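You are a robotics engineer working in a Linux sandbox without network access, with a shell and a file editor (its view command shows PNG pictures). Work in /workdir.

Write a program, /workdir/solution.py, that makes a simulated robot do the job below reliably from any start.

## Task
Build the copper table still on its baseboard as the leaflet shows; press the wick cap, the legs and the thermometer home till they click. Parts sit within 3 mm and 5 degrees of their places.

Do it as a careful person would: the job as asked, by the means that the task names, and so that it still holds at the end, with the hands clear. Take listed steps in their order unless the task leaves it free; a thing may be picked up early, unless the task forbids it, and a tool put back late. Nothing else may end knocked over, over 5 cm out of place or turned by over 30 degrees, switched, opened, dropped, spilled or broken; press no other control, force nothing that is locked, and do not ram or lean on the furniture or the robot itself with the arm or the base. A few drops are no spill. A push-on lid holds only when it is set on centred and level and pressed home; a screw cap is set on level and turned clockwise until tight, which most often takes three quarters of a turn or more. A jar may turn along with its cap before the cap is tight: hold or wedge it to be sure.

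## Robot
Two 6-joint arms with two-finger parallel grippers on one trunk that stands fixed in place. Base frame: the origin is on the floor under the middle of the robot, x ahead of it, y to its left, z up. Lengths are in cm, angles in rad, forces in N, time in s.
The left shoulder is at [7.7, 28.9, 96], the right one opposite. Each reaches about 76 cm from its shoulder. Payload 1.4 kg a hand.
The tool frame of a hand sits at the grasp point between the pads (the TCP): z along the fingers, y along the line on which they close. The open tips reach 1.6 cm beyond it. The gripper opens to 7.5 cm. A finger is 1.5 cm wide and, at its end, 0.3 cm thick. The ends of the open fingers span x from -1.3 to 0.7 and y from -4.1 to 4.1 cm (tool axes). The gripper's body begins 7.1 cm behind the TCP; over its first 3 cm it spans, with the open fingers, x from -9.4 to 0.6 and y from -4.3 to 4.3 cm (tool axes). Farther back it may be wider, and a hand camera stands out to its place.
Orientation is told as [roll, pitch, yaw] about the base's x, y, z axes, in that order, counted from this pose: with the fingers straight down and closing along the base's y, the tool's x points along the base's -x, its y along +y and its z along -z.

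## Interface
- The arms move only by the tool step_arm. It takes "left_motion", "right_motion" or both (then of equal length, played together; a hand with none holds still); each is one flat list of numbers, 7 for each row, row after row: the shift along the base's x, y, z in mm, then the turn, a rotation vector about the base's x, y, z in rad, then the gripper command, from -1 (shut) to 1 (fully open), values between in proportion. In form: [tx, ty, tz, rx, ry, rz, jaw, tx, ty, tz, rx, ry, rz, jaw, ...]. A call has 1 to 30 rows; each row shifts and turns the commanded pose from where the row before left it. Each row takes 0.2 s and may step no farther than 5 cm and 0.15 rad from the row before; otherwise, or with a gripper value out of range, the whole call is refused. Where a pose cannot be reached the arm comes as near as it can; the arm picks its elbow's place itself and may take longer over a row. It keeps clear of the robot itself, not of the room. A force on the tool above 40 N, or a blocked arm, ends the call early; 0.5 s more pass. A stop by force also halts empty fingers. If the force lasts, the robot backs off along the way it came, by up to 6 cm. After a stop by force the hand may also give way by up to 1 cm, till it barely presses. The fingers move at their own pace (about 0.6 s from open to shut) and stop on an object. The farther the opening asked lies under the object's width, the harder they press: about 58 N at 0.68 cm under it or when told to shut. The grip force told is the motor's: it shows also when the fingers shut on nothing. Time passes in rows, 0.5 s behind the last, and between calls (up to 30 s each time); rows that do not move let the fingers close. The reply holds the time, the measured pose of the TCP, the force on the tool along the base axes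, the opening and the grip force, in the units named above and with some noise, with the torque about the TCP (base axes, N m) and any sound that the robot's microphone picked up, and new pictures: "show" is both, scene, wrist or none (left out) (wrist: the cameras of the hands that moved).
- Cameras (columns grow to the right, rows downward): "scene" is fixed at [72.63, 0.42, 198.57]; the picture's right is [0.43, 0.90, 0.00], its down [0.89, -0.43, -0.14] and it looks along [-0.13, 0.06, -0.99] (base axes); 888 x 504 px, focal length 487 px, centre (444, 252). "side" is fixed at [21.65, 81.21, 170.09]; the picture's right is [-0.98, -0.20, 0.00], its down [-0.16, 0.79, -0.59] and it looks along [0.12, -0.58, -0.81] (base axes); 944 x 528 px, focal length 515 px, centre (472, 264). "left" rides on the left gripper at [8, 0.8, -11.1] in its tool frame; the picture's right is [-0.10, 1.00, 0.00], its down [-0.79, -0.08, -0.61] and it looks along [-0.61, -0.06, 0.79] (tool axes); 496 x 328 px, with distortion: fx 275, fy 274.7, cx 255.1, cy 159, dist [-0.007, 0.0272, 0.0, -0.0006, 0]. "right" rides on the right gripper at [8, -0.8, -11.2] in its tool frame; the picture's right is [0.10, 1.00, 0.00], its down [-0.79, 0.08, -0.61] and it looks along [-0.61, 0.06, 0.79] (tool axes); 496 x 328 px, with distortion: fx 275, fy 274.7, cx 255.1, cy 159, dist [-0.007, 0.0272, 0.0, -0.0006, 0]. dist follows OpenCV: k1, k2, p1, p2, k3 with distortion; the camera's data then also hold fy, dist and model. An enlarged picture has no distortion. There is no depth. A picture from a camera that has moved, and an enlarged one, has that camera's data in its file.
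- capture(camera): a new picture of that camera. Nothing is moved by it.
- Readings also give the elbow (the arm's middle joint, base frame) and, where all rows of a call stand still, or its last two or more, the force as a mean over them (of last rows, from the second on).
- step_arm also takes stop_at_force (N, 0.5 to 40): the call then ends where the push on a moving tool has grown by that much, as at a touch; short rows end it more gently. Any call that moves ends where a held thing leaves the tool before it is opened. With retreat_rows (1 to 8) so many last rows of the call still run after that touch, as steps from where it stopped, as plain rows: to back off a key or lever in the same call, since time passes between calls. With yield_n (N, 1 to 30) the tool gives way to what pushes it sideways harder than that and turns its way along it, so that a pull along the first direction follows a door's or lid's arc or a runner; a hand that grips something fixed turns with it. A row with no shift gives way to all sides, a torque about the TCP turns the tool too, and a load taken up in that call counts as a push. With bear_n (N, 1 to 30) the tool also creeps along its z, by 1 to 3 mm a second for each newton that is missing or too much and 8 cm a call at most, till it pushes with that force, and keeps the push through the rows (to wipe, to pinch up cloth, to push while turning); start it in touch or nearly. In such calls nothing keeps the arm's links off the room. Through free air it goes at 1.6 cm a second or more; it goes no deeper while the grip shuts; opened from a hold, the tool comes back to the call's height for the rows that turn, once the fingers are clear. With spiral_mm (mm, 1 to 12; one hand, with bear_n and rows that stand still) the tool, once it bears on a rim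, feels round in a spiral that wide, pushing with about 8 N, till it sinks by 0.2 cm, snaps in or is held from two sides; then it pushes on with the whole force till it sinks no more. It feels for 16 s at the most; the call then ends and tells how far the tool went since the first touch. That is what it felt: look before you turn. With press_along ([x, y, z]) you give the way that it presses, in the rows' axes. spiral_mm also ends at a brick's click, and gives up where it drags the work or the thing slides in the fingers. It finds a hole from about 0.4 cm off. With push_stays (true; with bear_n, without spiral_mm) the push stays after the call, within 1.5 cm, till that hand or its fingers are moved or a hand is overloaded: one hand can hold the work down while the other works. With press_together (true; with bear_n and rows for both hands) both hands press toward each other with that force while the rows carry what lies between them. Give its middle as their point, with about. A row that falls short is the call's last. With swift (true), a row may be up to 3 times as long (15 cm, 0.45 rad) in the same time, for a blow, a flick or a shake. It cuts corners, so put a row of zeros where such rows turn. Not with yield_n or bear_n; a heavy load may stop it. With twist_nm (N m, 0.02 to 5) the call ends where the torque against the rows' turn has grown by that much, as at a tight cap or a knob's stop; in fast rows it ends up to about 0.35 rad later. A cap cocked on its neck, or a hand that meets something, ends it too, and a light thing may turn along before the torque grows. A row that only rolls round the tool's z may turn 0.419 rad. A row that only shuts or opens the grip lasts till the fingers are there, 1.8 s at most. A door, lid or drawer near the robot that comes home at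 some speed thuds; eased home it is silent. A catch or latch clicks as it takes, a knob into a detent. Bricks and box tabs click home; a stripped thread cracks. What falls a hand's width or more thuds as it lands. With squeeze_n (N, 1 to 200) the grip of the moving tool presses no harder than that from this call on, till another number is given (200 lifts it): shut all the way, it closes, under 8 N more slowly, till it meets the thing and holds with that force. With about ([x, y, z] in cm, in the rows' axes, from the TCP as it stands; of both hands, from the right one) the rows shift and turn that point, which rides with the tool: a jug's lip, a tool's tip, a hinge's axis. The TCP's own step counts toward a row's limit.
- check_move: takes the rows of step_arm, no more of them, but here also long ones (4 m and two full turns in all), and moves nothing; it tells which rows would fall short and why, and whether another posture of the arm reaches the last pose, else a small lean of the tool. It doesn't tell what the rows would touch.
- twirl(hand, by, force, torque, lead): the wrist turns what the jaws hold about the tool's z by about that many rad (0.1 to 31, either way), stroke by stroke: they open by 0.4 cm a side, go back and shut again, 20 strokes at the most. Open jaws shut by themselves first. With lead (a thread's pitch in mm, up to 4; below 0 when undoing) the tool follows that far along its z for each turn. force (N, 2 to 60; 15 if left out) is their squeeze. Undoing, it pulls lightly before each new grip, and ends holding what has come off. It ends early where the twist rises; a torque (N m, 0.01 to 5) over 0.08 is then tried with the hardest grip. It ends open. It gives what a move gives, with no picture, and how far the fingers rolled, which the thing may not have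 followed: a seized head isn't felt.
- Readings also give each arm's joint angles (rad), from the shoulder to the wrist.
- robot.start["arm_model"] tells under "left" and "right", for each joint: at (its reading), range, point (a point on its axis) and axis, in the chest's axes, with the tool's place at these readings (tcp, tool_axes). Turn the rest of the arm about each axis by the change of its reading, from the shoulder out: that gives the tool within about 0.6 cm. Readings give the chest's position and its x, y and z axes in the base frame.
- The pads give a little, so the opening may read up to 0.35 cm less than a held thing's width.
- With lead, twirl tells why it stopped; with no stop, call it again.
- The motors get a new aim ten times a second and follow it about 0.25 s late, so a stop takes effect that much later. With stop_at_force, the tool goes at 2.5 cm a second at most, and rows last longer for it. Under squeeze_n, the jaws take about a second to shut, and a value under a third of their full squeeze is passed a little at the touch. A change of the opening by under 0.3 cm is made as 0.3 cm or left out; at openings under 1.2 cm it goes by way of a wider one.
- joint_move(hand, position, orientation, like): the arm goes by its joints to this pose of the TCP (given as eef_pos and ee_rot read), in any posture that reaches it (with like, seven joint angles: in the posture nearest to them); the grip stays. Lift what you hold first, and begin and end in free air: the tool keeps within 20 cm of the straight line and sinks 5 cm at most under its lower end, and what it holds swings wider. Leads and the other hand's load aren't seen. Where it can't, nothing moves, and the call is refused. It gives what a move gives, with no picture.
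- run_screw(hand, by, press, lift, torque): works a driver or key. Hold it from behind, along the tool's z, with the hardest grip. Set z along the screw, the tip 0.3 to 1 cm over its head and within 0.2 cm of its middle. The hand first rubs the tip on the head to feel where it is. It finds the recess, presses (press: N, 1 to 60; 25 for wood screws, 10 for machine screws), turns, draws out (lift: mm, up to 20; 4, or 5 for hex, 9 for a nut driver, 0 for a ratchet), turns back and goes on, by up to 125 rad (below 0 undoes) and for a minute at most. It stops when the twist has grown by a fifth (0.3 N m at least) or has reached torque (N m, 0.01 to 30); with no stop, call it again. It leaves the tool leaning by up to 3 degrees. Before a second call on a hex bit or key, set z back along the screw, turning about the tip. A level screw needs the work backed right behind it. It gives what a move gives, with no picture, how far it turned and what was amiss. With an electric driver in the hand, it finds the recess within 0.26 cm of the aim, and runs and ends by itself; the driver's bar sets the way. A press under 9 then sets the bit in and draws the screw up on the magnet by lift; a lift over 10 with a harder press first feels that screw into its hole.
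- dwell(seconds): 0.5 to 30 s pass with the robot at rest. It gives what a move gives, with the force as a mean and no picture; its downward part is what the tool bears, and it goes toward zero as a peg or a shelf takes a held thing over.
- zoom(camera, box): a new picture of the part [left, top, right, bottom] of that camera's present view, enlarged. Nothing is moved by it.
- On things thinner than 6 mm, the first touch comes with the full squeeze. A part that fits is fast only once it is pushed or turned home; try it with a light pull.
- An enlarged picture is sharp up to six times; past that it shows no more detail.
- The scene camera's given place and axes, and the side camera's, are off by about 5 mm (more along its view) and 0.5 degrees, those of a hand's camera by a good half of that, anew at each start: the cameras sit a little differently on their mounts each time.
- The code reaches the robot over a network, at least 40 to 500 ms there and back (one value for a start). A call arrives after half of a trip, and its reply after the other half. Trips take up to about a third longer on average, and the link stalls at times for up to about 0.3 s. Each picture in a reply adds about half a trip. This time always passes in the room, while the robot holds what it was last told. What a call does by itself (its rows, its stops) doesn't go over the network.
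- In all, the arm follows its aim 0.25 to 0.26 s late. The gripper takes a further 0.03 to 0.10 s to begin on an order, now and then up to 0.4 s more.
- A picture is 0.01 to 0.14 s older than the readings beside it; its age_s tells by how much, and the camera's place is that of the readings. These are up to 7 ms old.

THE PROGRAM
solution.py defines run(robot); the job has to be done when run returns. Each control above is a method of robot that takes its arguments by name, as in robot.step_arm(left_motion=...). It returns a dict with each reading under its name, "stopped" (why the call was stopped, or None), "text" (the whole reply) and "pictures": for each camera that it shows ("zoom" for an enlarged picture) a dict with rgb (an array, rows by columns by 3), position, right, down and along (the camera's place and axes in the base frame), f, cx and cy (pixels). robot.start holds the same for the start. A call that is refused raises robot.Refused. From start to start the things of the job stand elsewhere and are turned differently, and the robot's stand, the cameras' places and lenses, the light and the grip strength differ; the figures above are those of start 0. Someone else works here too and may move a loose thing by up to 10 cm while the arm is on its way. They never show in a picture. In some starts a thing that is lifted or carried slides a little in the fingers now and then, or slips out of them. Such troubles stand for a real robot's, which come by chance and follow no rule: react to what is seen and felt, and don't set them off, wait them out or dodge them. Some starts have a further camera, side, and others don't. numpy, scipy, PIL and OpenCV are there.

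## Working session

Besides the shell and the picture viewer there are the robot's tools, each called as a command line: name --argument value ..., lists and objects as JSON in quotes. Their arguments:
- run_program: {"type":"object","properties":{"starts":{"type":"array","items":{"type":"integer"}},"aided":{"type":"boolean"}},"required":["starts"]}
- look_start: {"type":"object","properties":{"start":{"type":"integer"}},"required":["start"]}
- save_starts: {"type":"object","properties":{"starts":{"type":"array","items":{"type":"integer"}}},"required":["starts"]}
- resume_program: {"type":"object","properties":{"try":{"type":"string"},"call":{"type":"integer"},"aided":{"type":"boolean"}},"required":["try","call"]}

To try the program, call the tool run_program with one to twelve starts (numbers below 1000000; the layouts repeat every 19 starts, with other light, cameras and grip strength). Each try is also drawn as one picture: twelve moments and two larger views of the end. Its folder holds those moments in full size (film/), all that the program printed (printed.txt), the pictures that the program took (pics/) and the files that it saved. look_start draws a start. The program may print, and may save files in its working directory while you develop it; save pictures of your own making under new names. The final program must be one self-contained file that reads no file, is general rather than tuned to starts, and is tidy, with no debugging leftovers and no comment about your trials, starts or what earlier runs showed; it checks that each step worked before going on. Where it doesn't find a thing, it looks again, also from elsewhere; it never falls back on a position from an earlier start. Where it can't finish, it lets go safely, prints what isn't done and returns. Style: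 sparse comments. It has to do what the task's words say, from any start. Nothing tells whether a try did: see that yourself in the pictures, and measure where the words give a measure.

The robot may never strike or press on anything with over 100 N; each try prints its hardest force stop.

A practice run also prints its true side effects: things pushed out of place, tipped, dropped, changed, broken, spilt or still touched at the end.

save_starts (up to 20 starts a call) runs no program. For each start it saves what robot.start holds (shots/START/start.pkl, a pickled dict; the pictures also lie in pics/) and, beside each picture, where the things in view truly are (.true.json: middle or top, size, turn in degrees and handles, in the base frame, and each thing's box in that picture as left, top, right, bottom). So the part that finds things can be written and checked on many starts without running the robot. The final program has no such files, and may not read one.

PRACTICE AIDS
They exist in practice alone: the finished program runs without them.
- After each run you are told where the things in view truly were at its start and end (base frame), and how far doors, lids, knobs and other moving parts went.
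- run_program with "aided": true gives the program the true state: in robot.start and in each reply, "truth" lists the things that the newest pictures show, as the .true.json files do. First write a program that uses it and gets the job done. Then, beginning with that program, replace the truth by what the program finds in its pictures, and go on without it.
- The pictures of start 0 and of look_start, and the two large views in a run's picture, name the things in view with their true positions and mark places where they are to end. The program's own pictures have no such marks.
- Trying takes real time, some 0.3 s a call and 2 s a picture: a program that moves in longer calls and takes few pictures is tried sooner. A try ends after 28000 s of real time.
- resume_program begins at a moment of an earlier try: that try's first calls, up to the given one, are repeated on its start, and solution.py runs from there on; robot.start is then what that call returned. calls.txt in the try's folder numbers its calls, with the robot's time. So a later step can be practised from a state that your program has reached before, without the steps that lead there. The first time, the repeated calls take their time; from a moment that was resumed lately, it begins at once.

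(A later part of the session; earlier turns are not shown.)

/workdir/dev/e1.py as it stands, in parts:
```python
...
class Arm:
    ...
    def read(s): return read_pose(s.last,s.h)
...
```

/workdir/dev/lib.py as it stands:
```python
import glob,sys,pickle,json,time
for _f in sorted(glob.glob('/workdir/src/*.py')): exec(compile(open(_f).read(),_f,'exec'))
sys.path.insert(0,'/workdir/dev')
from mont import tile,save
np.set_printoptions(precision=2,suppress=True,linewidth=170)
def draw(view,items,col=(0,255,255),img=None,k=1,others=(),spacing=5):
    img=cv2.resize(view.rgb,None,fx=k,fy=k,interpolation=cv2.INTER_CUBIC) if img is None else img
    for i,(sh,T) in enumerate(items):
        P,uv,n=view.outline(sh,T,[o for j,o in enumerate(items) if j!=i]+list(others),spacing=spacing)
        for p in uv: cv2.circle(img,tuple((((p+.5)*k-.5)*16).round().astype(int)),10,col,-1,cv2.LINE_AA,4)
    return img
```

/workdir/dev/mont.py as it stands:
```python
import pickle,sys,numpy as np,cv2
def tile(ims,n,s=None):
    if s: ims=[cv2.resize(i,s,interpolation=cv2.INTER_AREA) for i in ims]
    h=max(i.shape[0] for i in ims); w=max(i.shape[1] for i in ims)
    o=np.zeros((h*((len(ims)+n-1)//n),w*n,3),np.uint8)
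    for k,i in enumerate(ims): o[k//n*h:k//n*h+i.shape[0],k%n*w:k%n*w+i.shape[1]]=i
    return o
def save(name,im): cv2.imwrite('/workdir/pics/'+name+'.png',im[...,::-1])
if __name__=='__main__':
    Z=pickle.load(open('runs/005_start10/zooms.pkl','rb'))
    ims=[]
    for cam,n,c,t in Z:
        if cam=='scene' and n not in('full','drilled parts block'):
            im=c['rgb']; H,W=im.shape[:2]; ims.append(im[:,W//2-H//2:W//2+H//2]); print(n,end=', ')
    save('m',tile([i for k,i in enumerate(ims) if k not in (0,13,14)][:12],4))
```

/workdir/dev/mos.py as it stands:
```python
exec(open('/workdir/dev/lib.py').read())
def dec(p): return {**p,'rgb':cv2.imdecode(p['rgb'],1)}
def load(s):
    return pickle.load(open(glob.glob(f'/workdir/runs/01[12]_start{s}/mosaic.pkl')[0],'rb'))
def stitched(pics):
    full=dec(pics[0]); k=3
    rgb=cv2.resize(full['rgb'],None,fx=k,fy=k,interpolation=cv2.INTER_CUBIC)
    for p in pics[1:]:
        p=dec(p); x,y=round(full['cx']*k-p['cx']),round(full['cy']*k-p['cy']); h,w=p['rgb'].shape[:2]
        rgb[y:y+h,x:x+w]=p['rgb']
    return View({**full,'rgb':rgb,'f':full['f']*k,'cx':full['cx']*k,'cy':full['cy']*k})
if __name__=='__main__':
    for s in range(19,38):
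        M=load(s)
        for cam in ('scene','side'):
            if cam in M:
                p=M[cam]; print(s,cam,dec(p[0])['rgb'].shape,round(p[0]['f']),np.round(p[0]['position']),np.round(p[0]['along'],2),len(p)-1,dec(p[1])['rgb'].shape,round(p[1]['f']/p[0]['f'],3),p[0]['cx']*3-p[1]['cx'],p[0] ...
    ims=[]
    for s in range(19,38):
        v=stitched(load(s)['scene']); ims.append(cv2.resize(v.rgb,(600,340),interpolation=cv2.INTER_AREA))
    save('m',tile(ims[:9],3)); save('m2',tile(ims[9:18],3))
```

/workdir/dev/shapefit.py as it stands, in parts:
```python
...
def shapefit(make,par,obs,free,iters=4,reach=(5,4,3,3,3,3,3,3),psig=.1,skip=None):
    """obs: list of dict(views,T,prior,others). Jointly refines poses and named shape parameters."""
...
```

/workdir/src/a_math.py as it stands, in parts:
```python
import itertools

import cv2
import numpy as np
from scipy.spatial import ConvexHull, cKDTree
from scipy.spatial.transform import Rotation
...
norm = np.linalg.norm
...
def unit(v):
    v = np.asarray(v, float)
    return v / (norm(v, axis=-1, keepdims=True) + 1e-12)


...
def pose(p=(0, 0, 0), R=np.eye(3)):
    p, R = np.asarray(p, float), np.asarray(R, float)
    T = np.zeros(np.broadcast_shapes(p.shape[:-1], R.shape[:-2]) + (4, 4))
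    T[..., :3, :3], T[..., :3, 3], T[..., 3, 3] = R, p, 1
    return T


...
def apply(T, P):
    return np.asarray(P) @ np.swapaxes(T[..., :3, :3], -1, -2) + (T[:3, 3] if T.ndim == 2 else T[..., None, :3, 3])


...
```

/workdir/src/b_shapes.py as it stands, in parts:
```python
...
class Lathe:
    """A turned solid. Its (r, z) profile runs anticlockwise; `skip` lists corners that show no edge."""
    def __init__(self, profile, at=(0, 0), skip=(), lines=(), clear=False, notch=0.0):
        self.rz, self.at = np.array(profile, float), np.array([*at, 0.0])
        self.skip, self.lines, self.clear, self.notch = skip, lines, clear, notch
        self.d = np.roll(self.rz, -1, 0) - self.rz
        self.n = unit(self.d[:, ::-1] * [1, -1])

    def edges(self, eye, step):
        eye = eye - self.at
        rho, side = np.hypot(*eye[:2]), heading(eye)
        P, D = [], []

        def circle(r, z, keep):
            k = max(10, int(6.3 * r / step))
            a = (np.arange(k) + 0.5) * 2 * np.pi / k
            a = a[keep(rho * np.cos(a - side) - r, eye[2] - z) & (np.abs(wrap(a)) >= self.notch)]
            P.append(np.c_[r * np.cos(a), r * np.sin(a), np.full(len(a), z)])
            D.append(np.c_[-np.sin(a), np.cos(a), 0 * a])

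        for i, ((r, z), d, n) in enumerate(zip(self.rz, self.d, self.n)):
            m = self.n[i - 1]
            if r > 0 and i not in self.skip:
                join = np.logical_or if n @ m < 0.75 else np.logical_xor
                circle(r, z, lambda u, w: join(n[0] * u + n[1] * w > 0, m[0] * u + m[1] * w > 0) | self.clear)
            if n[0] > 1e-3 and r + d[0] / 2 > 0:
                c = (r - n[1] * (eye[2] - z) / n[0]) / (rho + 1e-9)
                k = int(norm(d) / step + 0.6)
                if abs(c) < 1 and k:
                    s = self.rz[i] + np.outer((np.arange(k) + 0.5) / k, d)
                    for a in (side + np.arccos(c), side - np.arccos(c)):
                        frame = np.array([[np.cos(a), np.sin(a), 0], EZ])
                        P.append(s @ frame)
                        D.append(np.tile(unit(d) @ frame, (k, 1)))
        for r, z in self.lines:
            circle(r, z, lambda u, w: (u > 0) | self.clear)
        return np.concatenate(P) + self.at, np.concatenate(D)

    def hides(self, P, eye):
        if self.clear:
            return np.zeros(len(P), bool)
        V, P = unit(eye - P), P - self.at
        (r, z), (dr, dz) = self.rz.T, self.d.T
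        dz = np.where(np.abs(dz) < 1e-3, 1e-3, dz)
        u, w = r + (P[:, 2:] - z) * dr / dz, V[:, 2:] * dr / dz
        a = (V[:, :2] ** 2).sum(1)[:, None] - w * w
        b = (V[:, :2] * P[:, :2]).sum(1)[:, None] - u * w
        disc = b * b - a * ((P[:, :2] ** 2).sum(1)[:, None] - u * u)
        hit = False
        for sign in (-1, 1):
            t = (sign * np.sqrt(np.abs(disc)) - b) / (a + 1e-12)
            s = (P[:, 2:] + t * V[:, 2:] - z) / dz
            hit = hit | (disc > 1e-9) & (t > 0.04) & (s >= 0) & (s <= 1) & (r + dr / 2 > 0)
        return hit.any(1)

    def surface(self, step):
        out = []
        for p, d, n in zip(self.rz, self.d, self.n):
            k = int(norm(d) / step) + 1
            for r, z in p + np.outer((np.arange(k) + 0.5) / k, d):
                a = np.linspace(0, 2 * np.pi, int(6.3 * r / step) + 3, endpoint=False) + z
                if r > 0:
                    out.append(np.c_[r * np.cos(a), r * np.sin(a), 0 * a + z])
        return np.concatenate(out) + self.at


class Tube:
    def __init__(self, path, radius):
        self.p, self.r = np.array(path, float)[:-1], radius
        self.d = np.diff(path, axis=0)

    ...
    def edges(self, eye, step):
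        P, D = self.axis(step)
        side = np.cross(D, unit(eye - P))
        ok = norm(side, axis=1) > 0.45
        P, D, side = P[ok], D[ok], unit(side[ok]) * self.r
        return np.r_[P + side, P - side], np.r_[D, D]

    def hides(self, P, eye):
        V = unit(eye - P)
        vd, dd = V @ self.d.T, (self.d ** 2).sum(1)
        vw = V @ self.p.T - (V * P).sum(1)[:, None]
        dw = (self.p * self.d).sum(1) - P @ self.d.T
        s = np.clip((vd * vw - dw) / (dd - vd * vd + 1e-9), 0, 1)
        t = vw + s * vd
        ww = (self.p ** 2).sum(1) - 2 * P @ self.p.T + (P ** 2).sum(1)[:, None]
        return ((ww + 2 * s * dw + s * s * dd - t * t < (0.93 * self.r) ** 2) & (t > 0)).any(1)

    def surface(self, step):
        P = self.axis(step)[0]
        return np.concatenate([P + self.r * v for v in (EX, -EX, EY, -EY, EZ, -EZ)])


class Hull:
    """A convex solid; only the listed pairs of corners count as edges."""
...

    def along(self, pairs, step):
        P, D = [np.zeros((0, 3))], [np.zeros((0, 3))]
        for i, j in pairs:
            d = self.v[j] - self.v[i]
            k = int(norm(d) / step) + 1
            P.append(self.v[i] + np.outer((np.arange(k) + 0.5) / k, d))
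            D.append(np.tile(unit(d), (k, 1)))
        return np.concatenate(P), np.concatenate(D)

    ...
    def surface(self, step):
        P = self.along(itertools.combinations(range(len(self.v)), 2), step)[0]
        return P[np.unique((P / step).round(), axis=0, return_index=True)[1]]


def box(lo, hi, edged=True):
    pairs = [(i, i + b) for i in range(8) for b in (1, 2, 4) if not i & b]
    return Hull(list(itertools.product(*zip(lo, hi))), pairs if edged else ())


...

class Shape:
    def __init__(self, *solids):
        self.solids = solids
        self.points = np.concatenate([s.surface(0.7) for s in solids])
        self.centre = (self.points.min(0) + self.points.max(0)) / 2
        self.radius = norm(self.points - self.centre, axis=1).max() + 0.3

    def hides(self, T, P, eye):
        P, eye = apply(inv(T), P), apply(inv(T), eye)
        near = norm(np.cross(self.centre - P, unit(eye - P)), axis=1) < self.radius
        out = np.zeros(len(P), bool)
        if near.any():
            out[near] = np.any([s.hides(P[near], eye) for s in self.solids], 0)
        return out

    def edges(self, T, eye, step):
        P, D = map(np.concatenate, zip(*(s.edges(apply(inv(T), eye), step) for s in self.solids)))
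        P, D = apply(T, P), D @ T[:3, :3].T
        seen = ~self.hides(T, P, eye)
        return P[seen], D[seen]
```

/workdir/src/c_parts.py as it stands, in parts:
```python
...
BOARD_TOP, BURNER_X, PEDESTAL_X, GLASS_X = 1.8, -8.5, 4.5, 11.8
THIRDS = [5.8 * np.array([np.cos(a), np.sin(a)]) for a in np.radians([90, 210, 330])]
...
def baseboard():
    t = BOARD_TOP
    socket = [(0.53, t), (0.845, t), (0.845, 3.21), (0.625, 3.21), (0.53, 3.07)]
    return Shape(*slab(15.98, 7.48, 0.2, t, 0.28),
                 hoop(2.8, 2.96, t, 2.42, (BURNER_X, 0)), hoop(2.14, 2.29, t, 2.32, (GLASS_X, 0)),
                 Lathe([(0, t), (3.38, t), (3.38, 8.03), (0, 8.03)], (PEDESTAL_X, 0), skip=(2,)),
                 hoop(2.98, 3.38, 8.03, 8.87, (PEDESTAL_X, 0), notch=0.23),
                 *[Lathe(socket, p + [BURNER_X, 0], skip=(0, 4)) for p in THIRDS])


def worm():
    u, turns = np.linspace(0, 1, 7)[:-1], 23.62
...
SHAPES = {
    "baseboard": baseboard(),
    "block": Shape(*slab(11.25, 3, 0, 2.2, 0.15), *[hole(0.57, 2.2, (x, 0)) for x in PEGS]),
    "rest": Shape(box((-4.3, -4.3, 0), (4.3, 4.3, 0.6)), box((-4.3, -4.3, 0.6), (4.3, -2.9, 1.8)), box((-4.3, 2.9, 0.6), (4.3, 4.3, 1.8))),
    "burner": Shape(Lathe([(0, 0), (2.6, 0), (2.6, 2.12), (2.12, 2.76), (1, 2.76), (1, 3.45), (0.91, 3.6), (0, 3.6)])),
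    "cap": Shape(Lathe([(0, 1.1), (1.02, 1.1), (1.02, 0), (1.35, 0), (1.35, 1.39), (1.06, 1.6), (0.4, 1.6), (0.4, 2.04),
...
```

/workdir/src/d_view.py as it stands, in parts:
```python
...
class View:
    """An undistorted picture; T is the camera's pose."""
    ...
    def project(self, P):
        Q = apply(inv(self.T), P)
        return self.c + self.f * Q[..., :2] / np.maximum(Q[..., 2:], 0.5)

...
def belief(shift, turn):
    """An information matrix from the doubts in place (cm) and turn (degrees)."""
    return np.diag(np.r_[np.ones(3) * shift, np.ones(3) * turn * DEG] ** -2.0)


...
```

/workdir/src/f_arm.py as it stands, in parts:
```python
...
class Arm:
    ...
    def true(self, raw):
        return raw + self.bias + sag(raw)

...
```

View /workdir/pics/m.png

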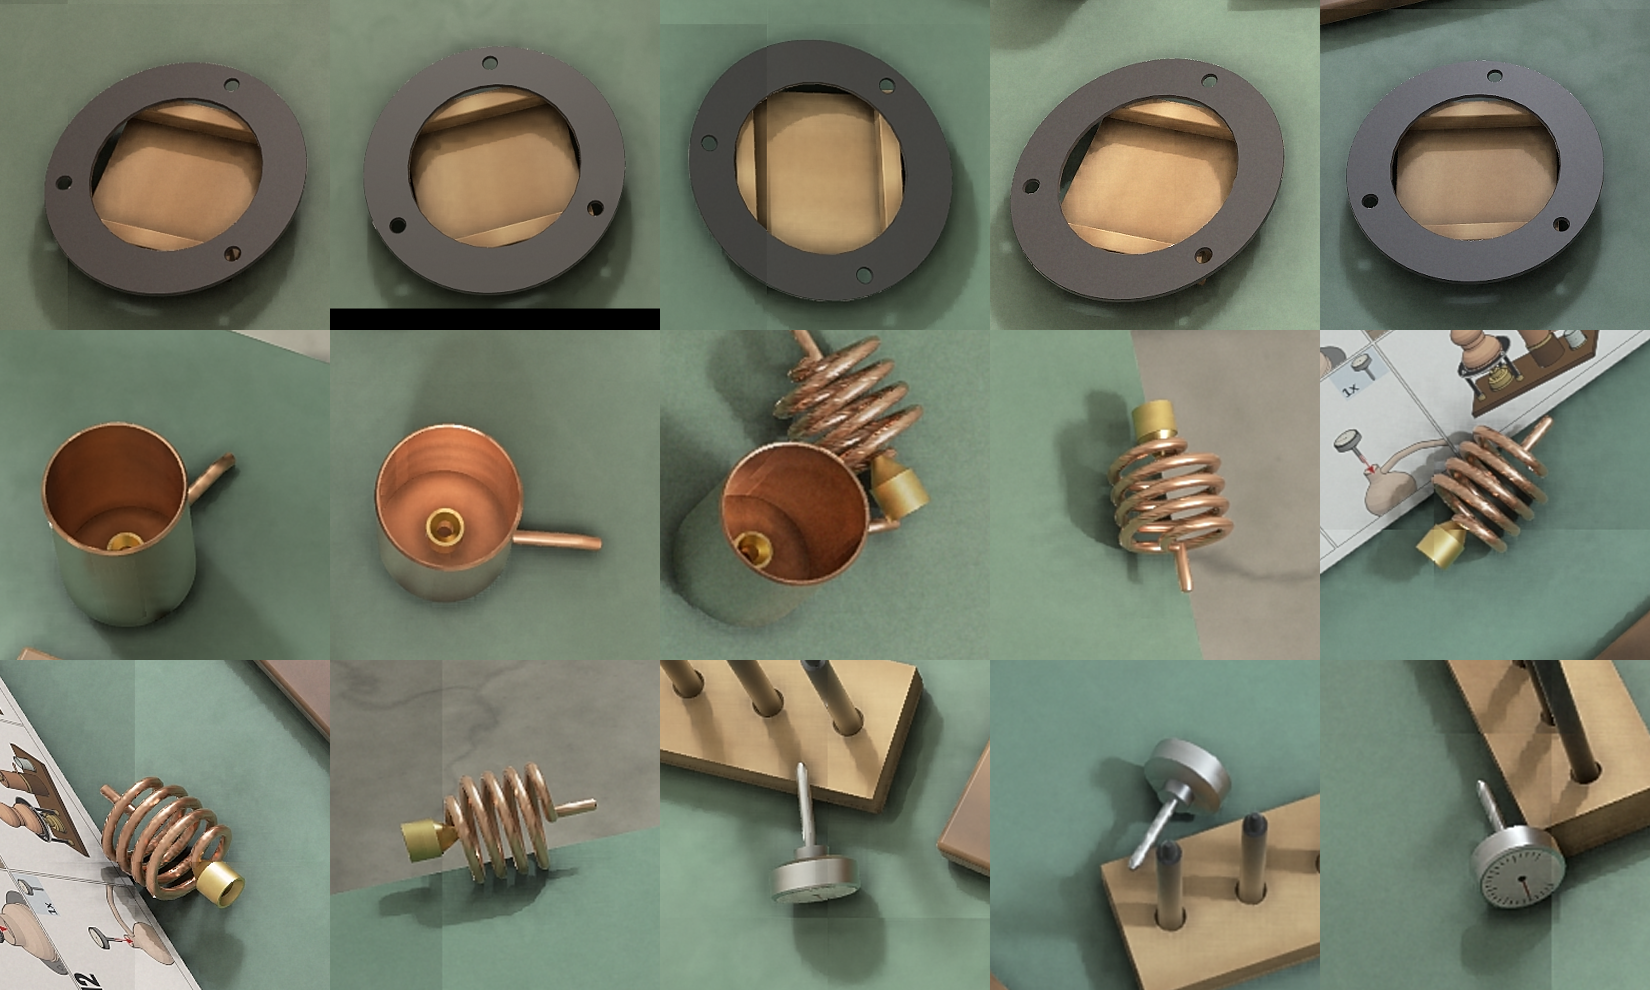

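```bash
cd /workdir; cat dev/shapefit.py; python - <<'E'
import json,glob
seen={}
for f in glob.glob('/workdir/shots/*/pics/000_s*.true.json'):
    d=json.load(open(f)); d=d if isinstance(d,list) else d.get('things',d)
    for t in d:
        if t['name'] in('leaflet','ring rest','drilled parts block'): seen.setdefault(t['name'],{})[f.split('/')[3]]=t
for k,v in seen.items():
    print(k,sorted(v,key=int)); print(list(v.values())[0])
for s,t in seen['leaflet'].items(): print(s,t['centre'],t['yaw'])
E
grep -i -A20 'start 9\b' starts.txt | head -20
```

```text
exec(open('/workdir/dev/lib.py').read())
def shapefit(make,par,obs,free,iters=4,reach=(5,4,3,3,3,3,3,3),psig=.1,skip=None):
    """obs: list of dict(views,T,prior,others). Jointly refines poses and named shape parameters."""
    par=dict(par); p0=dict(par)
    for it in range(iters):
        sh=make(par); alt=[make({**par,k:par[k]+.004}) for k in free]
        H=np.eye(len(free))/psig**2; g=-np.array([par[k]-p0[k] for k in free])/psig**2; sc=[]
        for o in obs:
            o.setdefault('T0',o['T'])
            f=Fit(o['views'],[(sh,np.eye(4))],o['T'],o['prior'],o.get('others',()),gates=(4,3),mean=o['T0']); o['T']=T=f.T; sc.append(f.score)
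            JJ,rr,ww=[],[],[]
            for v in o['views']:
                P,uv,n=v.outline(sh,T,o.get('others',()))
                if not len(P): continue
                off,w=v.edges_near(uv,n,reach[it]+1); w=w*np.exp(-.5*(off/(reach[it]*.5))**2); w/=.15+w.sum(1,keepdims=True)
                step=5*norm(apply(T,sh.centre)-v.eye)/v.f; e=apply(inv(T),v.eye)
                cols=[]
                for a in alt:
                    Q=apply(T,np.concatenate([s.edges(e,step)[0] for s in a.solids])); dist,i=cKDTree(Q).query(P)
                    cols.append(np.where(dist<.03,((v.project(Q[i])-uv)*n).sum(1)/.004,0))
                JJ.append(np.c_[v.pull(P,n,T[:3,3]),np.array(cols).T]); ww.append(w.sum(1)); rr.append((w*off).sum(1))
            if not JJ: continue
            J,r,w=map(np.concatenate,(JJ,rr,ww)); A=.15*(J.T*w)@J; b=.15*J.T@r; A[:6,:6]+=o['prior']; b[:6]-=o['prior']@gap(o['T0'],T)
            K=np.linalg.solve(A[:6,:6],A[:6,6:]); H+=A[6:,6:]-A[6:,:6]@K; g+=b[6:]-K.T@b[:6]
        d=np.linalg.solve(H,g)*1.3
        for k,x in zip(free,d): par[k]+=x
        print('score',np.mean(sc).round(3),'step',abs(d).max().round(3))
    print(', '.join('%s=%.3f(%.3f)'%(k,par[k],s) for k,s in zip(free,np.sqrt(np.diag(np.linalg.inv(H))))))
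    return par
def coarse(views,sh,T,others=(),deg=7,rolls=(-6,-3,0,3,6),scales=(.95,1,1.05),prior=None,size=150):
    v=views[0]; c=apply(T,sh.centre); k=max(1,2*sh.radius*v.f/norm(c-v.eye)/size); s=v.smaller(k)
    G=[shifted(orbit(v,T,unit(c-v.eye)*r*DEG),(c-v.eye)*(z-1)) for r in rolls for z in scales]
    best=None
    for sc,Tg,sft in hunt(s,[(sh,np.eye(4))],G,int(s.f*deg*DEG)+2,others)[:3]:
        f=Fit(views,[(sh,np.eye(4))],swung(s,Tg,c,sft),belief(2,4) if prior is None else prior,others,gates=(12,8,5,3))
        if best is None or f.total>best.total: best=f
    return best
def slab(L,W,low,high,b):
    sx=[(1,1),(-1,1),(-1,-1),(1,-1),(1,1)]
    hull=Hull([(x*(L-u),y*(W-u),z) for x,y in sx[:4] for u,z in((b,low),(0,low+b),(0,high-b),(b,high))])
    return [hull]+[Tube([(x*(L-b),y*(W-b),z) for x,y in sx],b) for z in(high-b,low+b)]
def board(p):
    g=type('P',(),p)
    t=g.top
    seat=lambda i,o,h,c,at,sk=(0,4): Lathe([(i,t),(o,t),(o,h),(c,h),(i,h-(c-i)*1.5)],at,skip=sk)
    S=slab(g.L,g.W,g.low,t,g.bev)+[hoop(g.bi,g.bo,t,g.bh,(g.bx,0)),hoop(g.gi,g.go,t,g.gh,(g.gx,0)),
       Lathe([(0,t),(g.po,t),(g.po,g.pf),(0,g.pf)],(g.px,0),skip=(2,)),hoop(g.pi,g.po,g.pf,g.ph,(g.px,0),notch=.23)]
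    for a in (90,210,330):
        S.append(seat(g.si,g.so,g.sh,g.sc,(g.bx+g.sr*np.cos(a*DEG),g.sr*np.sin(a*DEG))))
    return Shape(*S)
BP=dict(L=16,W=7.5,top=1.6,low=0,bev=.2,bi=2.75,bo=2.97,bh=2.3,bx=-8.5,gi=2.08,go=2.3,gh=2.3,gx=11.8,po=3.38,pi=3.0,pf=8.0,ph=8.85,px=4.5,si=.53,so=.85,sh=3.15,sc=.62,sr=5.8)
def truepose(t):
    return pose([*t['centre'][:2],t['foot_top_z'][0]],rot(EZ*t['yaw']*DEG))
ring rest ['0', '2', '3', '4', '5', '6', '7', '8', '9', '10', '11', '12', '13', '14', '15', '16', '17', '18']
{'name': 'ring rest', 'centre': [52.2, 38.6, 74.9], 'size': [8.6, 8.6, 1.8], 'yaw': -93.0, 'tilt': 0, 'foot_top_z': [74.0, 75.8], 'box': [306, 132, 346, 165]}
drilled parts block ['0', '2', '3', '4', '5', '7', '9', '10', '11', '12', '13', '14', '15', '16', '17', '18']
{'name': 'drilled parts block', 'centre': [56.7, -31.0, 75.1], 'size': [22.5, 6.0, 2.2], 'yaw': -88.0, 'tilt': 0, 'foot_top_z': [74.0, 76.2], 'box': [614, 250, 744, 330]}
leaflet ['8']
{'name': 'leaflet', 'centre': [72.5, 17.3, 87.3], 'size': [42.0, 19.3, 26.5], 'yaw': -89.0, 'tilt': 0, 'foot_top_z': [74.0, 100.5], 'box': [249, 42, 455, 203]}
8 [72.5, 17.3, 87.3] -89.0
```

```bash
cd /workdir; cat > dev/t.py <<'E'
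exec(open('/workdir/dev/mos.py').read().split("if __name__")[0]); exec(open('/workdir/dev/shapefit.py').read().split('\n',1)[1].split('def slab')[0])
def truepose(t): return pose([*t['centre'][:2],t['foot_top_z'][0]],rot(EZ*t['yaw']*DEG))
def fixed(M,cam):
    v=stitched(M[cam]); tb=truepose([t for t in M[cam+'truth'] if t['name']=='still baseboard'][0])
    f=Fit([v],[(SHAPES['baseboard'],np.eye(4))],tb,belief(1,.5),gates=(25,15,8,4,3)); v.T=tb@inv(f.T)@v.T; return v
def leaf(p):
    g=type('P',(),p)
    return Shape(Hull([(x,y+d,z) for x in(-g.W,g.W) for y,z in((0,g.z0),(g.D,g.H)) for d in (0,.3)],[(0,2),(4,6),(0,4),(2,6)]))
M=load(27); vs=[fixed(M,c) for c in('scene','side')]
T=pose([72.5,17.3,74],rot(EZ*-89*DEG))@pose([0,-9.65,0])
p=dict(W=21,D=13,H=26.5,z0=0)
ims=[]
for v in vs:
    im=draw(v,[(leaf(p),T),(Shape(box((-21,0,0),(21,19.3,.01))),T)]); uv=v.project(apply(T,[0,8,10])).astype(int); r=int(34*v.f/norm(v.eye-T[:3,3]))
    ims.append(cv2.resize(np.pad(im,((r,r),(r,r),(0,0)))[uv[1]:uv[1]+2*r,uv[0]:uv[0]+2*r],(800,800)))
save('m',tile(ims,2))
def rest(p):
    g=type('P',(),p)
    return Shape(box((-4.3,-4.3,0),(4.3,4.3,g.f)),box((-4.3,-4.3,g.f),(4.3,-g.i,1.8)),box((-4.3,g.i,g.f),(4.3,4.3,1.8)))
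ims=[]
for s,cam in [(29,'scene'),(33,'scene'),(23,'scene'),(35,'side')]:
    M=load(s); v=fixed(M,cam); T=truepose([t for t in M[cam+'truth'] if t['name']=='stand ring'][0])
    T=Fit([v],[(SHAPES['ring'],np.eye(4))],T,belief(.5,.5)).T
    im=draw(v,[(SHAPES['ring'],T),(rest(dict(f=.6,i=3.1)),T@pose([0,0,-1.8],rot(EZ*-20*DEG)))],k=2); uv=(2*v.project(T[:3,3])).astype(int); r=int(2*8*v.f/norm(v.eye-T[:3,3]))
    ims.append(cv2.resize(np.pad(im,((r,r),(r,r),(0,0)))[uv[1]:uv[1]+2*r,uv[0]:uv[0]+2*r],(400,400)))
save('m',np.vstack([cv2.imread('pics/m.png')[...,::-1],tile(ims,4)]))
E
python dev/t.py
```

```text
(no output)
```

View /workdir/pics/m.png

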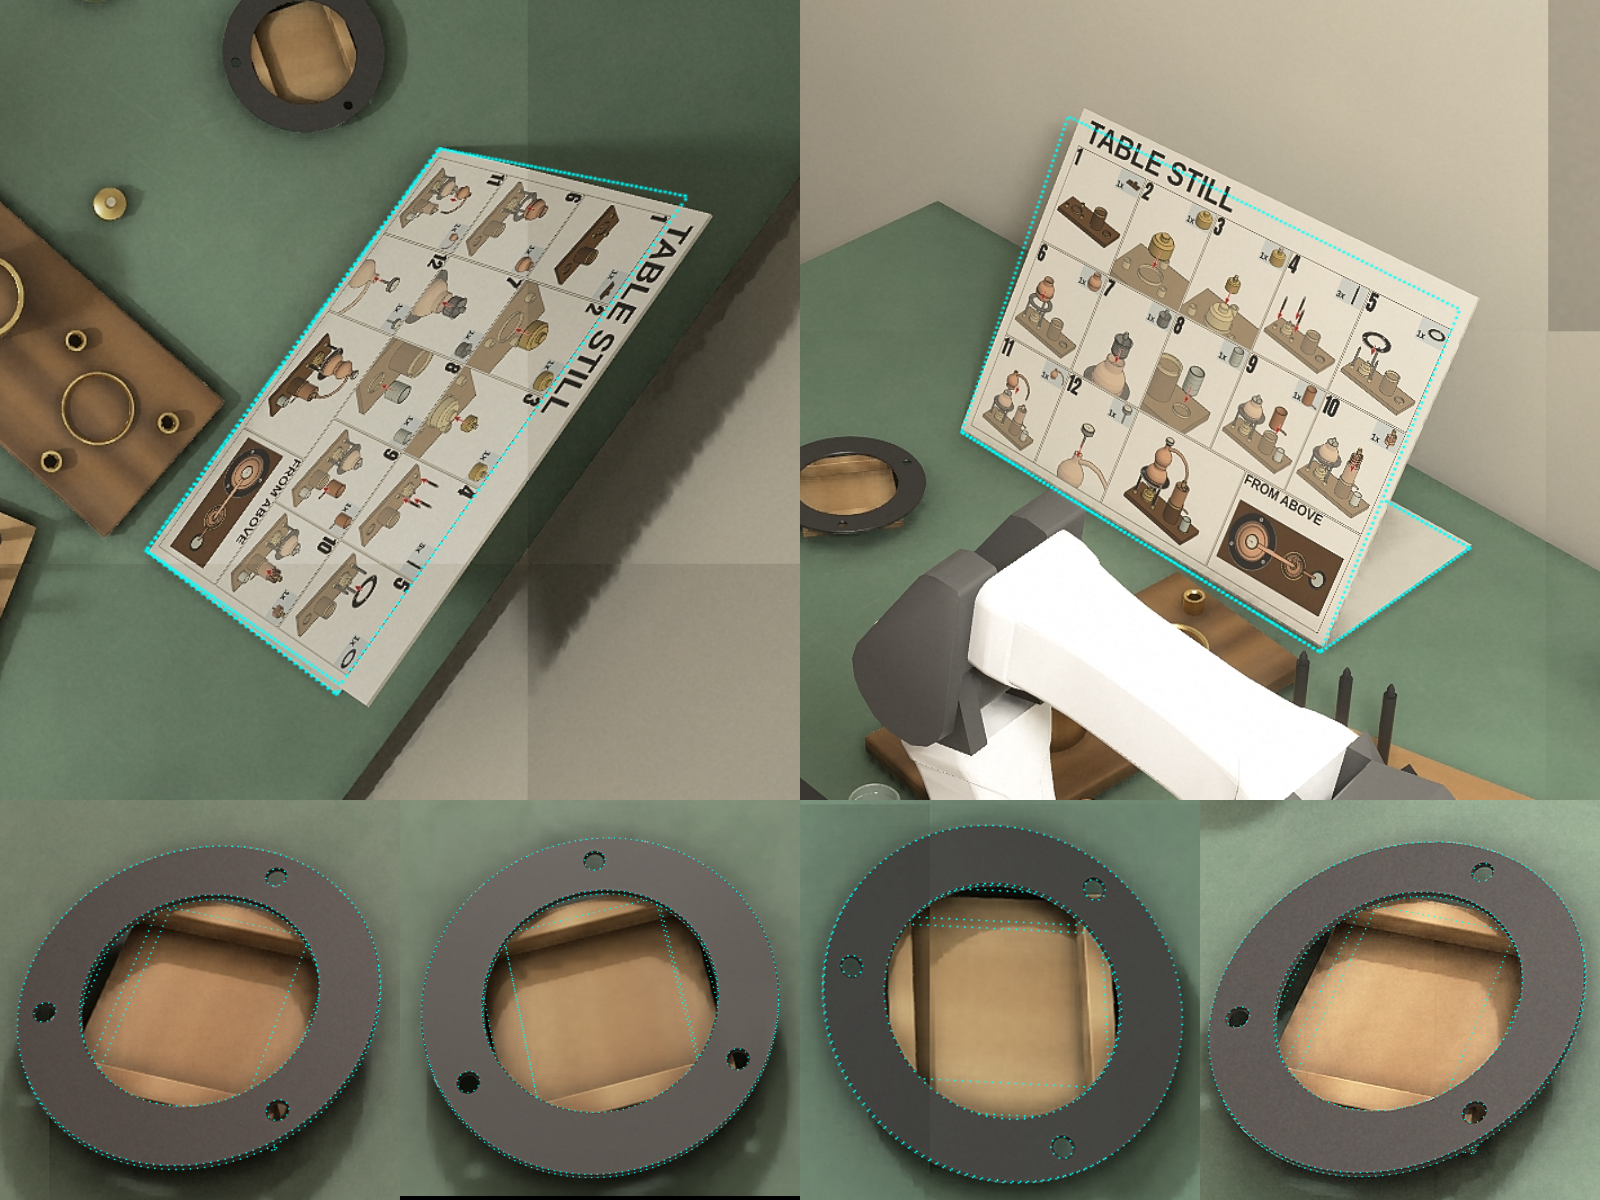

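```bash
cd /workdir; cat >> dev/mos.py <<'E'
E
python - <<'E'
import re
s=open('/workdir/dev/mos.py').read().split("if __name__")[0]
s+='''def truepose(t): return pose([*t['centre'][:2],t['foot_top_z'][0]],rot(EZ*t['yaw']*DEG))
def tru(M,name,cam='scene'): return [t for t in M[cam+'truth'] if t['name']==name][0]
def fixed(M,cam):
    v=stitched(M[cam]); tb=truepose(tru(M,'still baseboard',cam))
    f=Fit([v],[(SHAPES['baseboard'],np.eye(4))],tb,belief(1,.5),gates=(25,15,8,4,3)); v.T=tb@inv(f.T)@v.T; return v
def crop(v,c,r,size=330,items=(),others=()):
    uv=v.project(np.array(c,float)); k=size/2/(r*v.f/norm(np.array(c)-v.eye))
    M=np.array([[k,0,size/2-uv[0]*k],[0,k,size/2-uv[1]*k]])
    w=View(dict(rgb=cv2.warpAffine(v.rgb,M,(size,size),flags=cv2.INTER_CUBIC),f=v.f*k,cx=(v.c[0]-uv[0])*k+size/2+.5,cy=(v.c[1]-uv[1])*k+size/2+.5),v.T)
    return draw(w,items,others=others,spacing=7)
'''
open('/workdir/dev/mos.py','w').write(s)
E
cat > dev/t.py <<'E'
exec(open('/workdir/dev/mos.py').read()); exec(open('/workdir/dev/shapefit.py').read().split('\n',1)[1].split('def slab')[0])
def leaf(p):
    g=type('P',(),p)
    return Shape(Hull([(x,y+d,z) for x in(-g.W,g.W) for y,z in((0,g.z0),(g.D,g.H)) for d in (0,.3)],[(0,2),(4,6),(0,4),(2,6)]))
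M=load(27); vs=[fixed(M,c) for c in('scene','side')]
T=pose([72.5,17.3,74],rot(EZ*-89*DEG))@pose([0,-9.65,0])
p=dict(W=21,D=15.2,H=26.4,z0=0.1); o=[dict(views=vs,T=T,prior=belief([.3,.3,.02],[.05,.05,1]))]
p=shapefit(leaf,p,o,['W','D','H'],iters=6,reach=(8,6,4,3,3,3),psig=.5); print(gap(T,o[0]['T']))
ims=[crop(v,apply(T,[0,8,10]),32,400,[(leaf(p),o[0]['T'])]) for v in vs]
def rest(p):
    g=type('P',(),p)
    return Shape(box((-4.3,-4.3,0),(4.3,4.3,g.f)),box((-4.3,-4.3,g.f),(-g.i,4.3,1.8)),box((g.i,-4.3,g.f),(4.3,4.3,1.8)))
obs=[]
for s,cam in [(29,'scene'),(33,'scene'),(23,'scene'),(35,'side')]:
    M=load(s); v=fixed(M,cam); T=truepose(tru(M,'stand ring'))
    T=Fit([v],[(SHAPES['ring'],np.eye(4))],T,belief([.5,.5,.03],.3)).T
    obs.append(dict(views=[v],T=T@pose([0,0,-1.8],rot(EZ*-20*DEG)),prior=belief(.05,[.1,.1,1]),others=[(SHAPES['ring'],T)]))
p=shapefit(rest,dict(f=.4,i=3.1),obs,['f','i'],psig=.3)
ims+=[crop(o['views'][0],o['T'][:3,3],7,400,[(rest(p),o['T'])],o['others']) for o in obs]
def sock(p):
    g=type('P',(),p)
    return Shape(Lathe([(g.i,.2),(g.o,.2),(g.o,g.h),(g.c,g.h),(g.i,g.h-.4)],skip=(0,)))
obs=[]
for s,cam in [(35,'scene'),(26,'scene'),(23,'side'),(30,'scene'),(34,'scene'),(20,'scene')]:
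    M=load(s); v=fixed(M,cam); T=truepose(tru(M,'copper cooler'))@pose([-1.9,0,0])
    T=Fit([v],[(SHAPES['cooler'],np.eye(4))],T,belief([.5,.5,.03],[.1,.1,1])).T
    obs.append(dict(views=[v],T=T,prior=belief(.02,.1),others=[(SHAPES['cooler'],T)]))
p=shapefit(sock,dict(i=.35,o=.8,h=1.4,c=.6),obs,list('iohc'),psig=.3)
ims+=[crop(o['views'][0],o['T'][:3,3]+EZ,2,400,[(sock(p),o['T'])],o['others']) for o in obs]
save('m',tile(ims,4))
E
python dev/t.py
```

```text
score 0.643 step 0.154
score 0.662 step 0.077
score 0.662 step 0.083
score 0.691 step 0.015
score 0.693 step 0.004
score 0.694 step 0.001
W=21.123(0.024), D=15.143(0.046), H=26.361(0.049)
[ 0.18  0.01  0.03 -0.    0.    0.01]
score 0.422 step 0.025
score 0.414 step 0.072
score 0.415 step 0.081
score 0.457 step 0.015
f=0.220(0.036), i=3.185(0.011)
score 0.526 step 0.255
score 0.505 step 0.139
score 0.503 step 0.059
score 0.533 step 0.047
i=0.600(0.040), o=0.729(0.008), h=1.901(0.087), c=0.715(0.023)
```

View /workdir/pics/m.png

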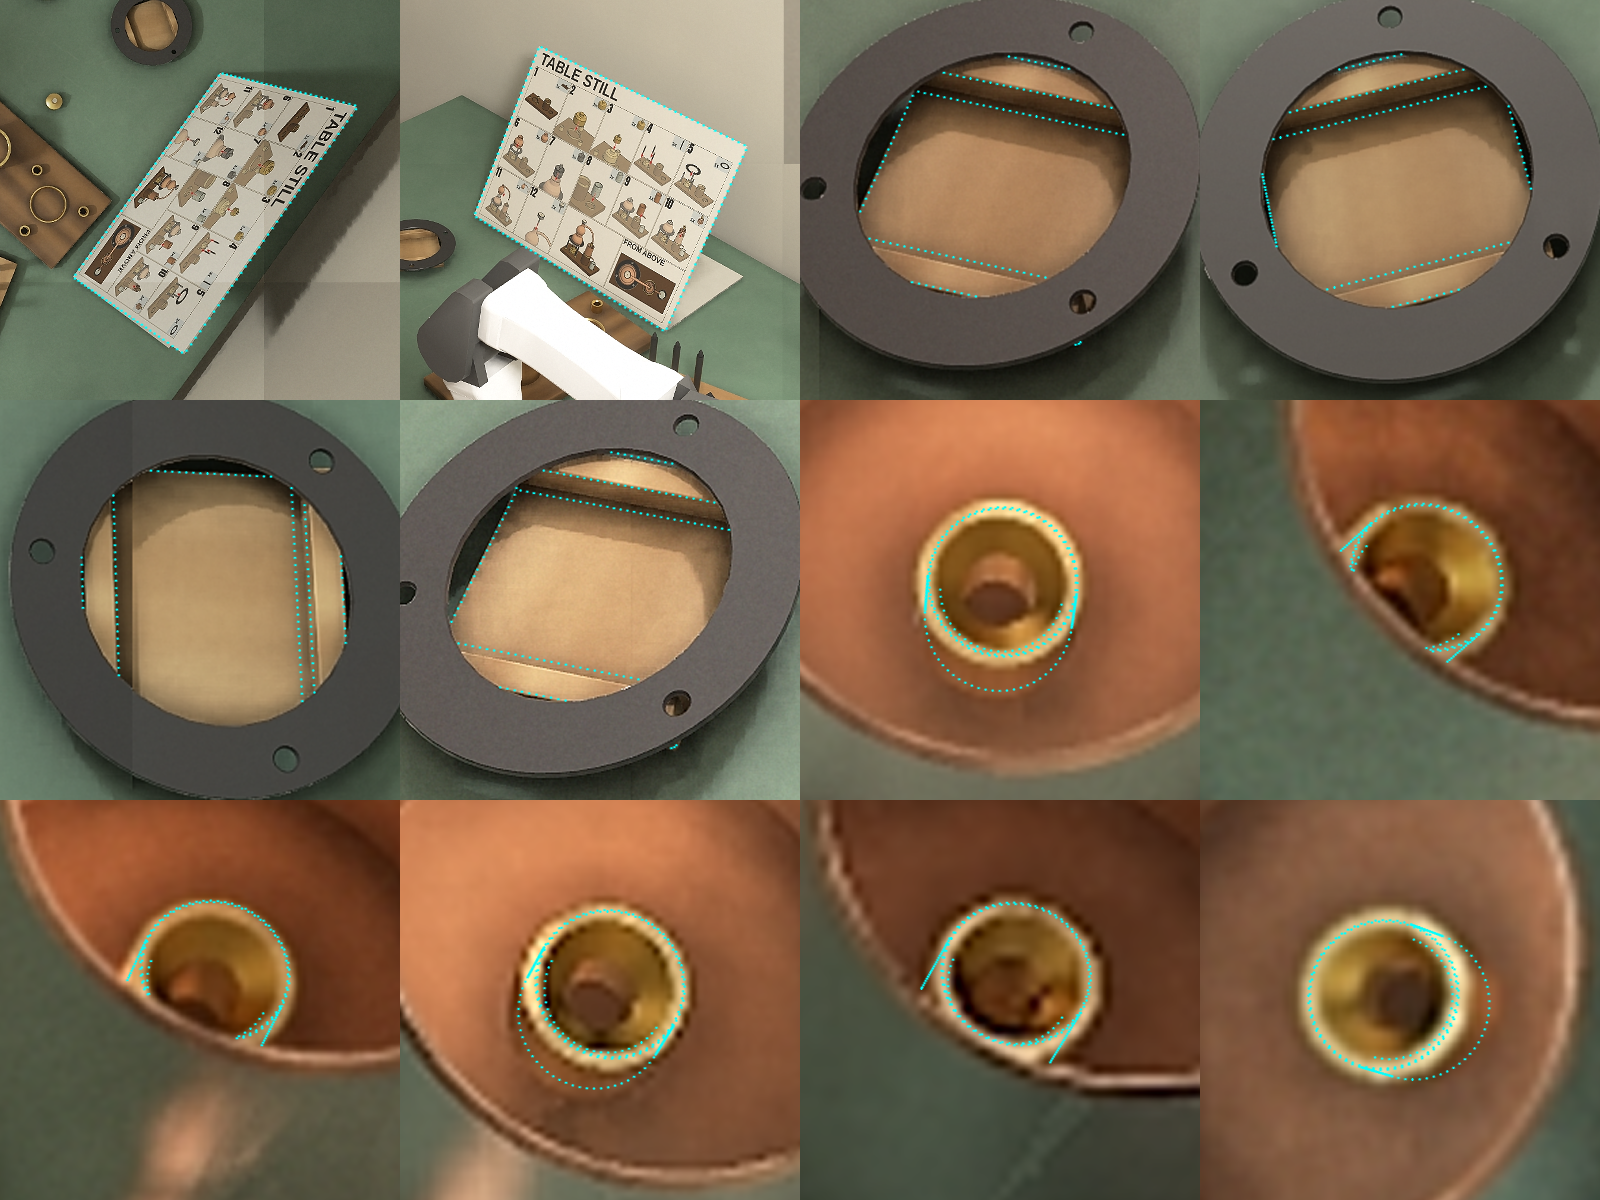

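```bash
cd /workdir; cat dev/calib16.py; cat runs/006_start16/solution.py | head -60; cat runs/011_start28/calls.txt | head -5
```

```text
exec(open('/workdir/dev/shapefit.py').read())
from scipy.optimize import least_squares
O=pickle.load(open('/workdir/dev/cal_obs.pkl','rb'))
CAL={}
for (s,h),L in O.items():
    M=np.mean([inv(o['read'])@o['cam'] for o in L],0); M=pose(M[:3,3],rot(rotvec(M[:3,:3])))
    def cam(x,C,h=h,M=M): return forward(h,inverse(h,C@inv(M))[0]+x[:6])@nudged(M,x[6:12])
    def res(x): return np.r_[np.ravel([gap(cam(x,o['cam']),o['board']@inv(o['obs']))*[1,1,1,20,20,20] for o in L]),x[:6]*.5,x[6:9]*.1,x[9:12]*6]
    x=least_squares(res,np.zeros(12)).x; CAL[s,h]=(lambda C,x=x,cam=cam: cam(x,C),nudged(M,x[6:12]))
def hview(s,h,pic): return View(pic,CAL[s,h][0](camera_pose(pic)))
exec(open('/workdir/dev/e1.py').read())
def run(robot):
    A={h:Arm(robot,h) for h in HANDS}
    park={'left':pose([14,50,99],tool(1.2)),'right':pose([12,-50,99],tool(-1.3))}
    for h in HANDS: A[h].joints(park[h])
    tr=robot.capture(camera='scene')['truth']
    b=[t for t in tr if t['name']=='still baseboard'][0]
    out=dict(truth=tr,scene=[],hand=[],fingers=[])
    for cam in ('scene','side'):
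        out['scene'].append(zoom_at(robot,cam,robot.start['pictures'][cam],b['centre'],32))
    rng=np.random.default_rng(1)
    for h in HANDS:
        a=A[h]; Ts=[]
        mount=inv(read_pose(robot.start,h))@camera_pose(robot.start['pictures'][h])
        while len(Ts)<16:
            c=np.array([*b['centre'][:2],76])+rng.normal(size=3)*[2,4,0]
            R=tool(heading(c-ROOT[h])+rng.uniform(-1.3,1.3),rng.uniform(-.3,.7),rng.uniform(-.4,.4))
            p=c-R@(mount[:3,3]+unit(mount[:3,2]-.25*mount[:3,1])*rng.uniform(26,40))
            T=pose(p,R)
            if inverse(h,T)[1]>.05 and 91<p[2] and p[0]<52 and (T@mount)[2,3]>94 and p[0]>27: Ts.append(T)
        for T in Ts+Ts[:2]:
            r=a.joints(T,show='wrist')
            out['hand'].append((h,a.cmd,a.read,r['pictures'][h],robot.zoom(camera=h,box=[100,10,400,208])['pictures']['zoom']))
        a.joints(pose([34,30 if h=='left' else -30,97],tool(0,.1)))
        for j in (1,.5,0,-.5,-1):
            a.jaw=j; r=a.rows([a.cmd]*3,show='wrist')
            out['fingers'].append((h,r[h+'_grip_width'],a.read,r['pictures'][h],robot.zoom(camera=h,box=[130,80,380,246])['pictures']['zoom']))
        a.jaw=1; a.rows([a.cmd]*3)
        out[h]=[(a.read,zoom_at(robot,cam,robot.start['pictures'][cam],apply(a.read,[0,0,-8]),30)) for cam in('scene','side')]
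        a.joints(park[h])
    pickle.dump(out,open('cal.pkl','wb'))
1 2.1 s step_arm
2 2.3 s zoom
3 6.1 s step_arm
4 6.4 s zoom
5 10.8 s step_arm
```

```bash
cd /workdir; python - <<'E'
import re
def sub(f,a,b,n=1):
    s=open(f).read(); assert a in s,(f,a); open(f,'w').write(s.replace(a,b,n))
f='src/a_math.py'
sub(f,'import itertools\n','import functools\nimport itertools\n')
sub(f,'from scipy.spatial import','from scipy.sparse.csgraph import dijkstra\nfrom scipy.spatial import')
f='src/b_shapes.py'
sub(f,'V, P = unit(eye - P), P - self.at','V, far, P = unit(eye - P), norm(eye - P, axis=1)[:, None], P - self.at')
sub(f,'(t > 0.04) & (s','(t > 0.04) & (t < far) & (s')
sub(f,'''        return ((ww + 2 * s * dw + s * s * dd - t * t < (0.93 * self.r) ** 2) & (t > 0)).any(1)''',
'''        between = (t > 0) & (t < norm(eye - P, axis=1)[:, None])
        return ((ww + 2 * s * dw + s * s * dd - t * t < (0.93 * self.r) ** 2) & between).any(1)''')
s=open(f).read()
a=s.index('    def along(self, pairs, step):'); b=s.index('    def hides(self, P, eye):\n        rate')
s=s[:a]+'''    def edges(self, eye, step):
        P, D = [np.zeros((0, 3))], [np.zeros((0, 3))]
        for i, j in self.pairs:
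            d = self.v[j] - self.v[i]
            k = int(norm(d) / step) + 1
            P.append(self.v[i] + np.outer((np.arange(k) + 0.5) / k, d))
            D.append(np.tile(unit(d), (k, 1)))
        return np.concatenate(P), np.concatenate(D)

'''+s[b:]
a=s.index('        P = self.along(itertools'); b=s.index('def box(')
s=s[:a]+'''        out = []
        for a, b, c in self.v[ConvexHull(self.v).simplices]:
            u, w = (np.linspace(0, 1, int(max(norm(p - a), norm(b - c)) / step) + 2) for p in (b, c))
            uw = np.array(list(itertools.product(u, w)))
            out.append(a + uw[uw.sum(1) < 1.001] @ [b - a, c - a])
        return np.concatenate(out)


'''+s[b:]
s=s.replace('''    def __init__(self, *solids):
        self.solids = solids
        self.points = np.concatenate([s.surface(0.7) for s in solids])
        self.centre = (self.points.min(0) + self.points.max(0)) / 2
        self.radius = norm(self.points - self.centre, axis=1).max() + 0.3
''','''    def __init__(self, *solids, grain=0.3):
        self.solids = solids
        self.cloud = thinned(np.concatenate([s.surface(grain) for s in solids]), grain)
        self.points = thinned(self.cloud, 2.5 * grain)
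        self.centre = (self.cloud.min(0) + self.cloud.max(0)) / 2
        self.radius = norm(self.cloud - self.centre, axis=1).max() + 0.3
''').replace('class Shape:','''def thinned(P, step):
    return P[np.unique((P / step).round() @ [1e8, 1e4, 1], return_index=True)[1]]


class Shape:''')
open(f,'w').write(s)
f='src/c_parts.py'
s=open(f).read()
a=s.index('    "rest"'); b=s.index('    "burner"')
s=s[:a]+'''    "rest": Shape(box((-4.3, -4.3, 0), (4.3, 4.3, 0.55)), box((-4.3, -4.3, 0.55), (-3.2, 4.3, 1.8)), box((3.2, -4.3, 0.55), (4.3, 4.3, 1.8))),
    "leaflet": Shape(Hull([(x, y + d, z) for x in (-21.1, 21.1) for y, z in ((0, 0.1), (15.15, 26.4)) for d in (0, 0.3)],
                          [(0, 2), (4, 6), (0, 4), (2, 6)]), box((-21, 0.4, 0), (21, 19.3, 0.2), False), grain=0.7),
'''+s[b:]
s=s.replace('''    t = BOARD_TOP
''','''    t = BOARD_TOP
''').replace('''for p in THIRDS])


def worm''','''for p in THIRDS], grain=0.35)


def worm''')
open(f,'w').write(s)
E
cat > dev/t.py <<'E'
import time; t=time.time()
exec(open('/workdir/dev/lib.py').read())
print(time.time()-t,{k:(len(s.cloud),len(s.points)) for k,s in SHAPES.items()})
E
python dev/t.py; python -c "
import pickle
s=pickle.load(open('/workdir/shots/3/start.pkl','rb'))
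print({k:(v if k not in('pictures','arm_model','text') else '..') for k,v in s.items()})
print({k:(v if k!='rgb' else v.shape) for k,v in s['pictures']['left'].items()})"
```

```text
1.474381446838379 {'baseboard': (11233, 1753), 'block': (4462, 710), 'rest': (2398, 408), 'leaflet': (5716, 876), 'burner': (925, 163), 'cap': (351, 60), 'leg': (348, 66), 'ring': (1973, 196), 'boiler': (3616, 695), 'sieve': (1258, 181), 'glass': (1026, 137), 'cooler': (2562, 333), 'coil': (1224, 232), 'head': (2543, 556), 'thermometer': (417, 63)}
{'stopped': None, 'text': '..', 't': 0.0, 'left_eef_pos': [34.57, 19.06, 96.92], 'left_ee_rot': [-0.009, -0.004, -0.002], 'left_contact_force': [-0.5, -0.1, 0.3], 'left_torque': [0.02, 0.0, 0.0], 'left_grip_width': 7.49, 'left_finger_force': 0.2, 'left_joint angles': [0.318, 0.283, 0.0, 1.543, 1.309, 1.564, 0.316], 'left_elbow': [14.9, 27.12, 121.41], 'right_eef_pos': [27.8, -43.93, 96.61], 'right_ee_rot': [-0.01, 0.0, -0.004], 'right_contact_force': [1.0, 0.1, 0.0], 'right_torque': [-0.02, -0.03, 0.01], 'right_grip_width': 7.49, 'right_finger_force': 0.0, 'right_joint angles': [-0.483, 0.091, 0.0, 1.785, 1.26, 1.581, -0.48], 'right_elbow': [9.9, -32.01, 122.29], 'chest position': [-0.0, 0.01, 95.99], 'chest axes': [[1.0, 0.0, 0.0], [0.0, 1.0, 0.0], [0.0, 0.0, 1.0]], 'pictures': '..', 'arm_model': '..'}
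{'position': array([ 26.56,  20.  , 107.97]), 'right': array([ 0.0992,  0.995 , -0.0084]), 'down': array([ 0.7852, -0.073 ,  0.6149]), 'along': array([ 0.6112, -0.0676, -0.7886]), 'f': 275.0, 'cx': 255.1, 'cy': 159.0, 'fy': 274.7, 'dist': array([-0.007 ,  0.0272,  0.    , -0.0006,  0.    ]), 'model': 'radial', 'age_s': 0.023, 'rgb': (328, 496, 3)}
```

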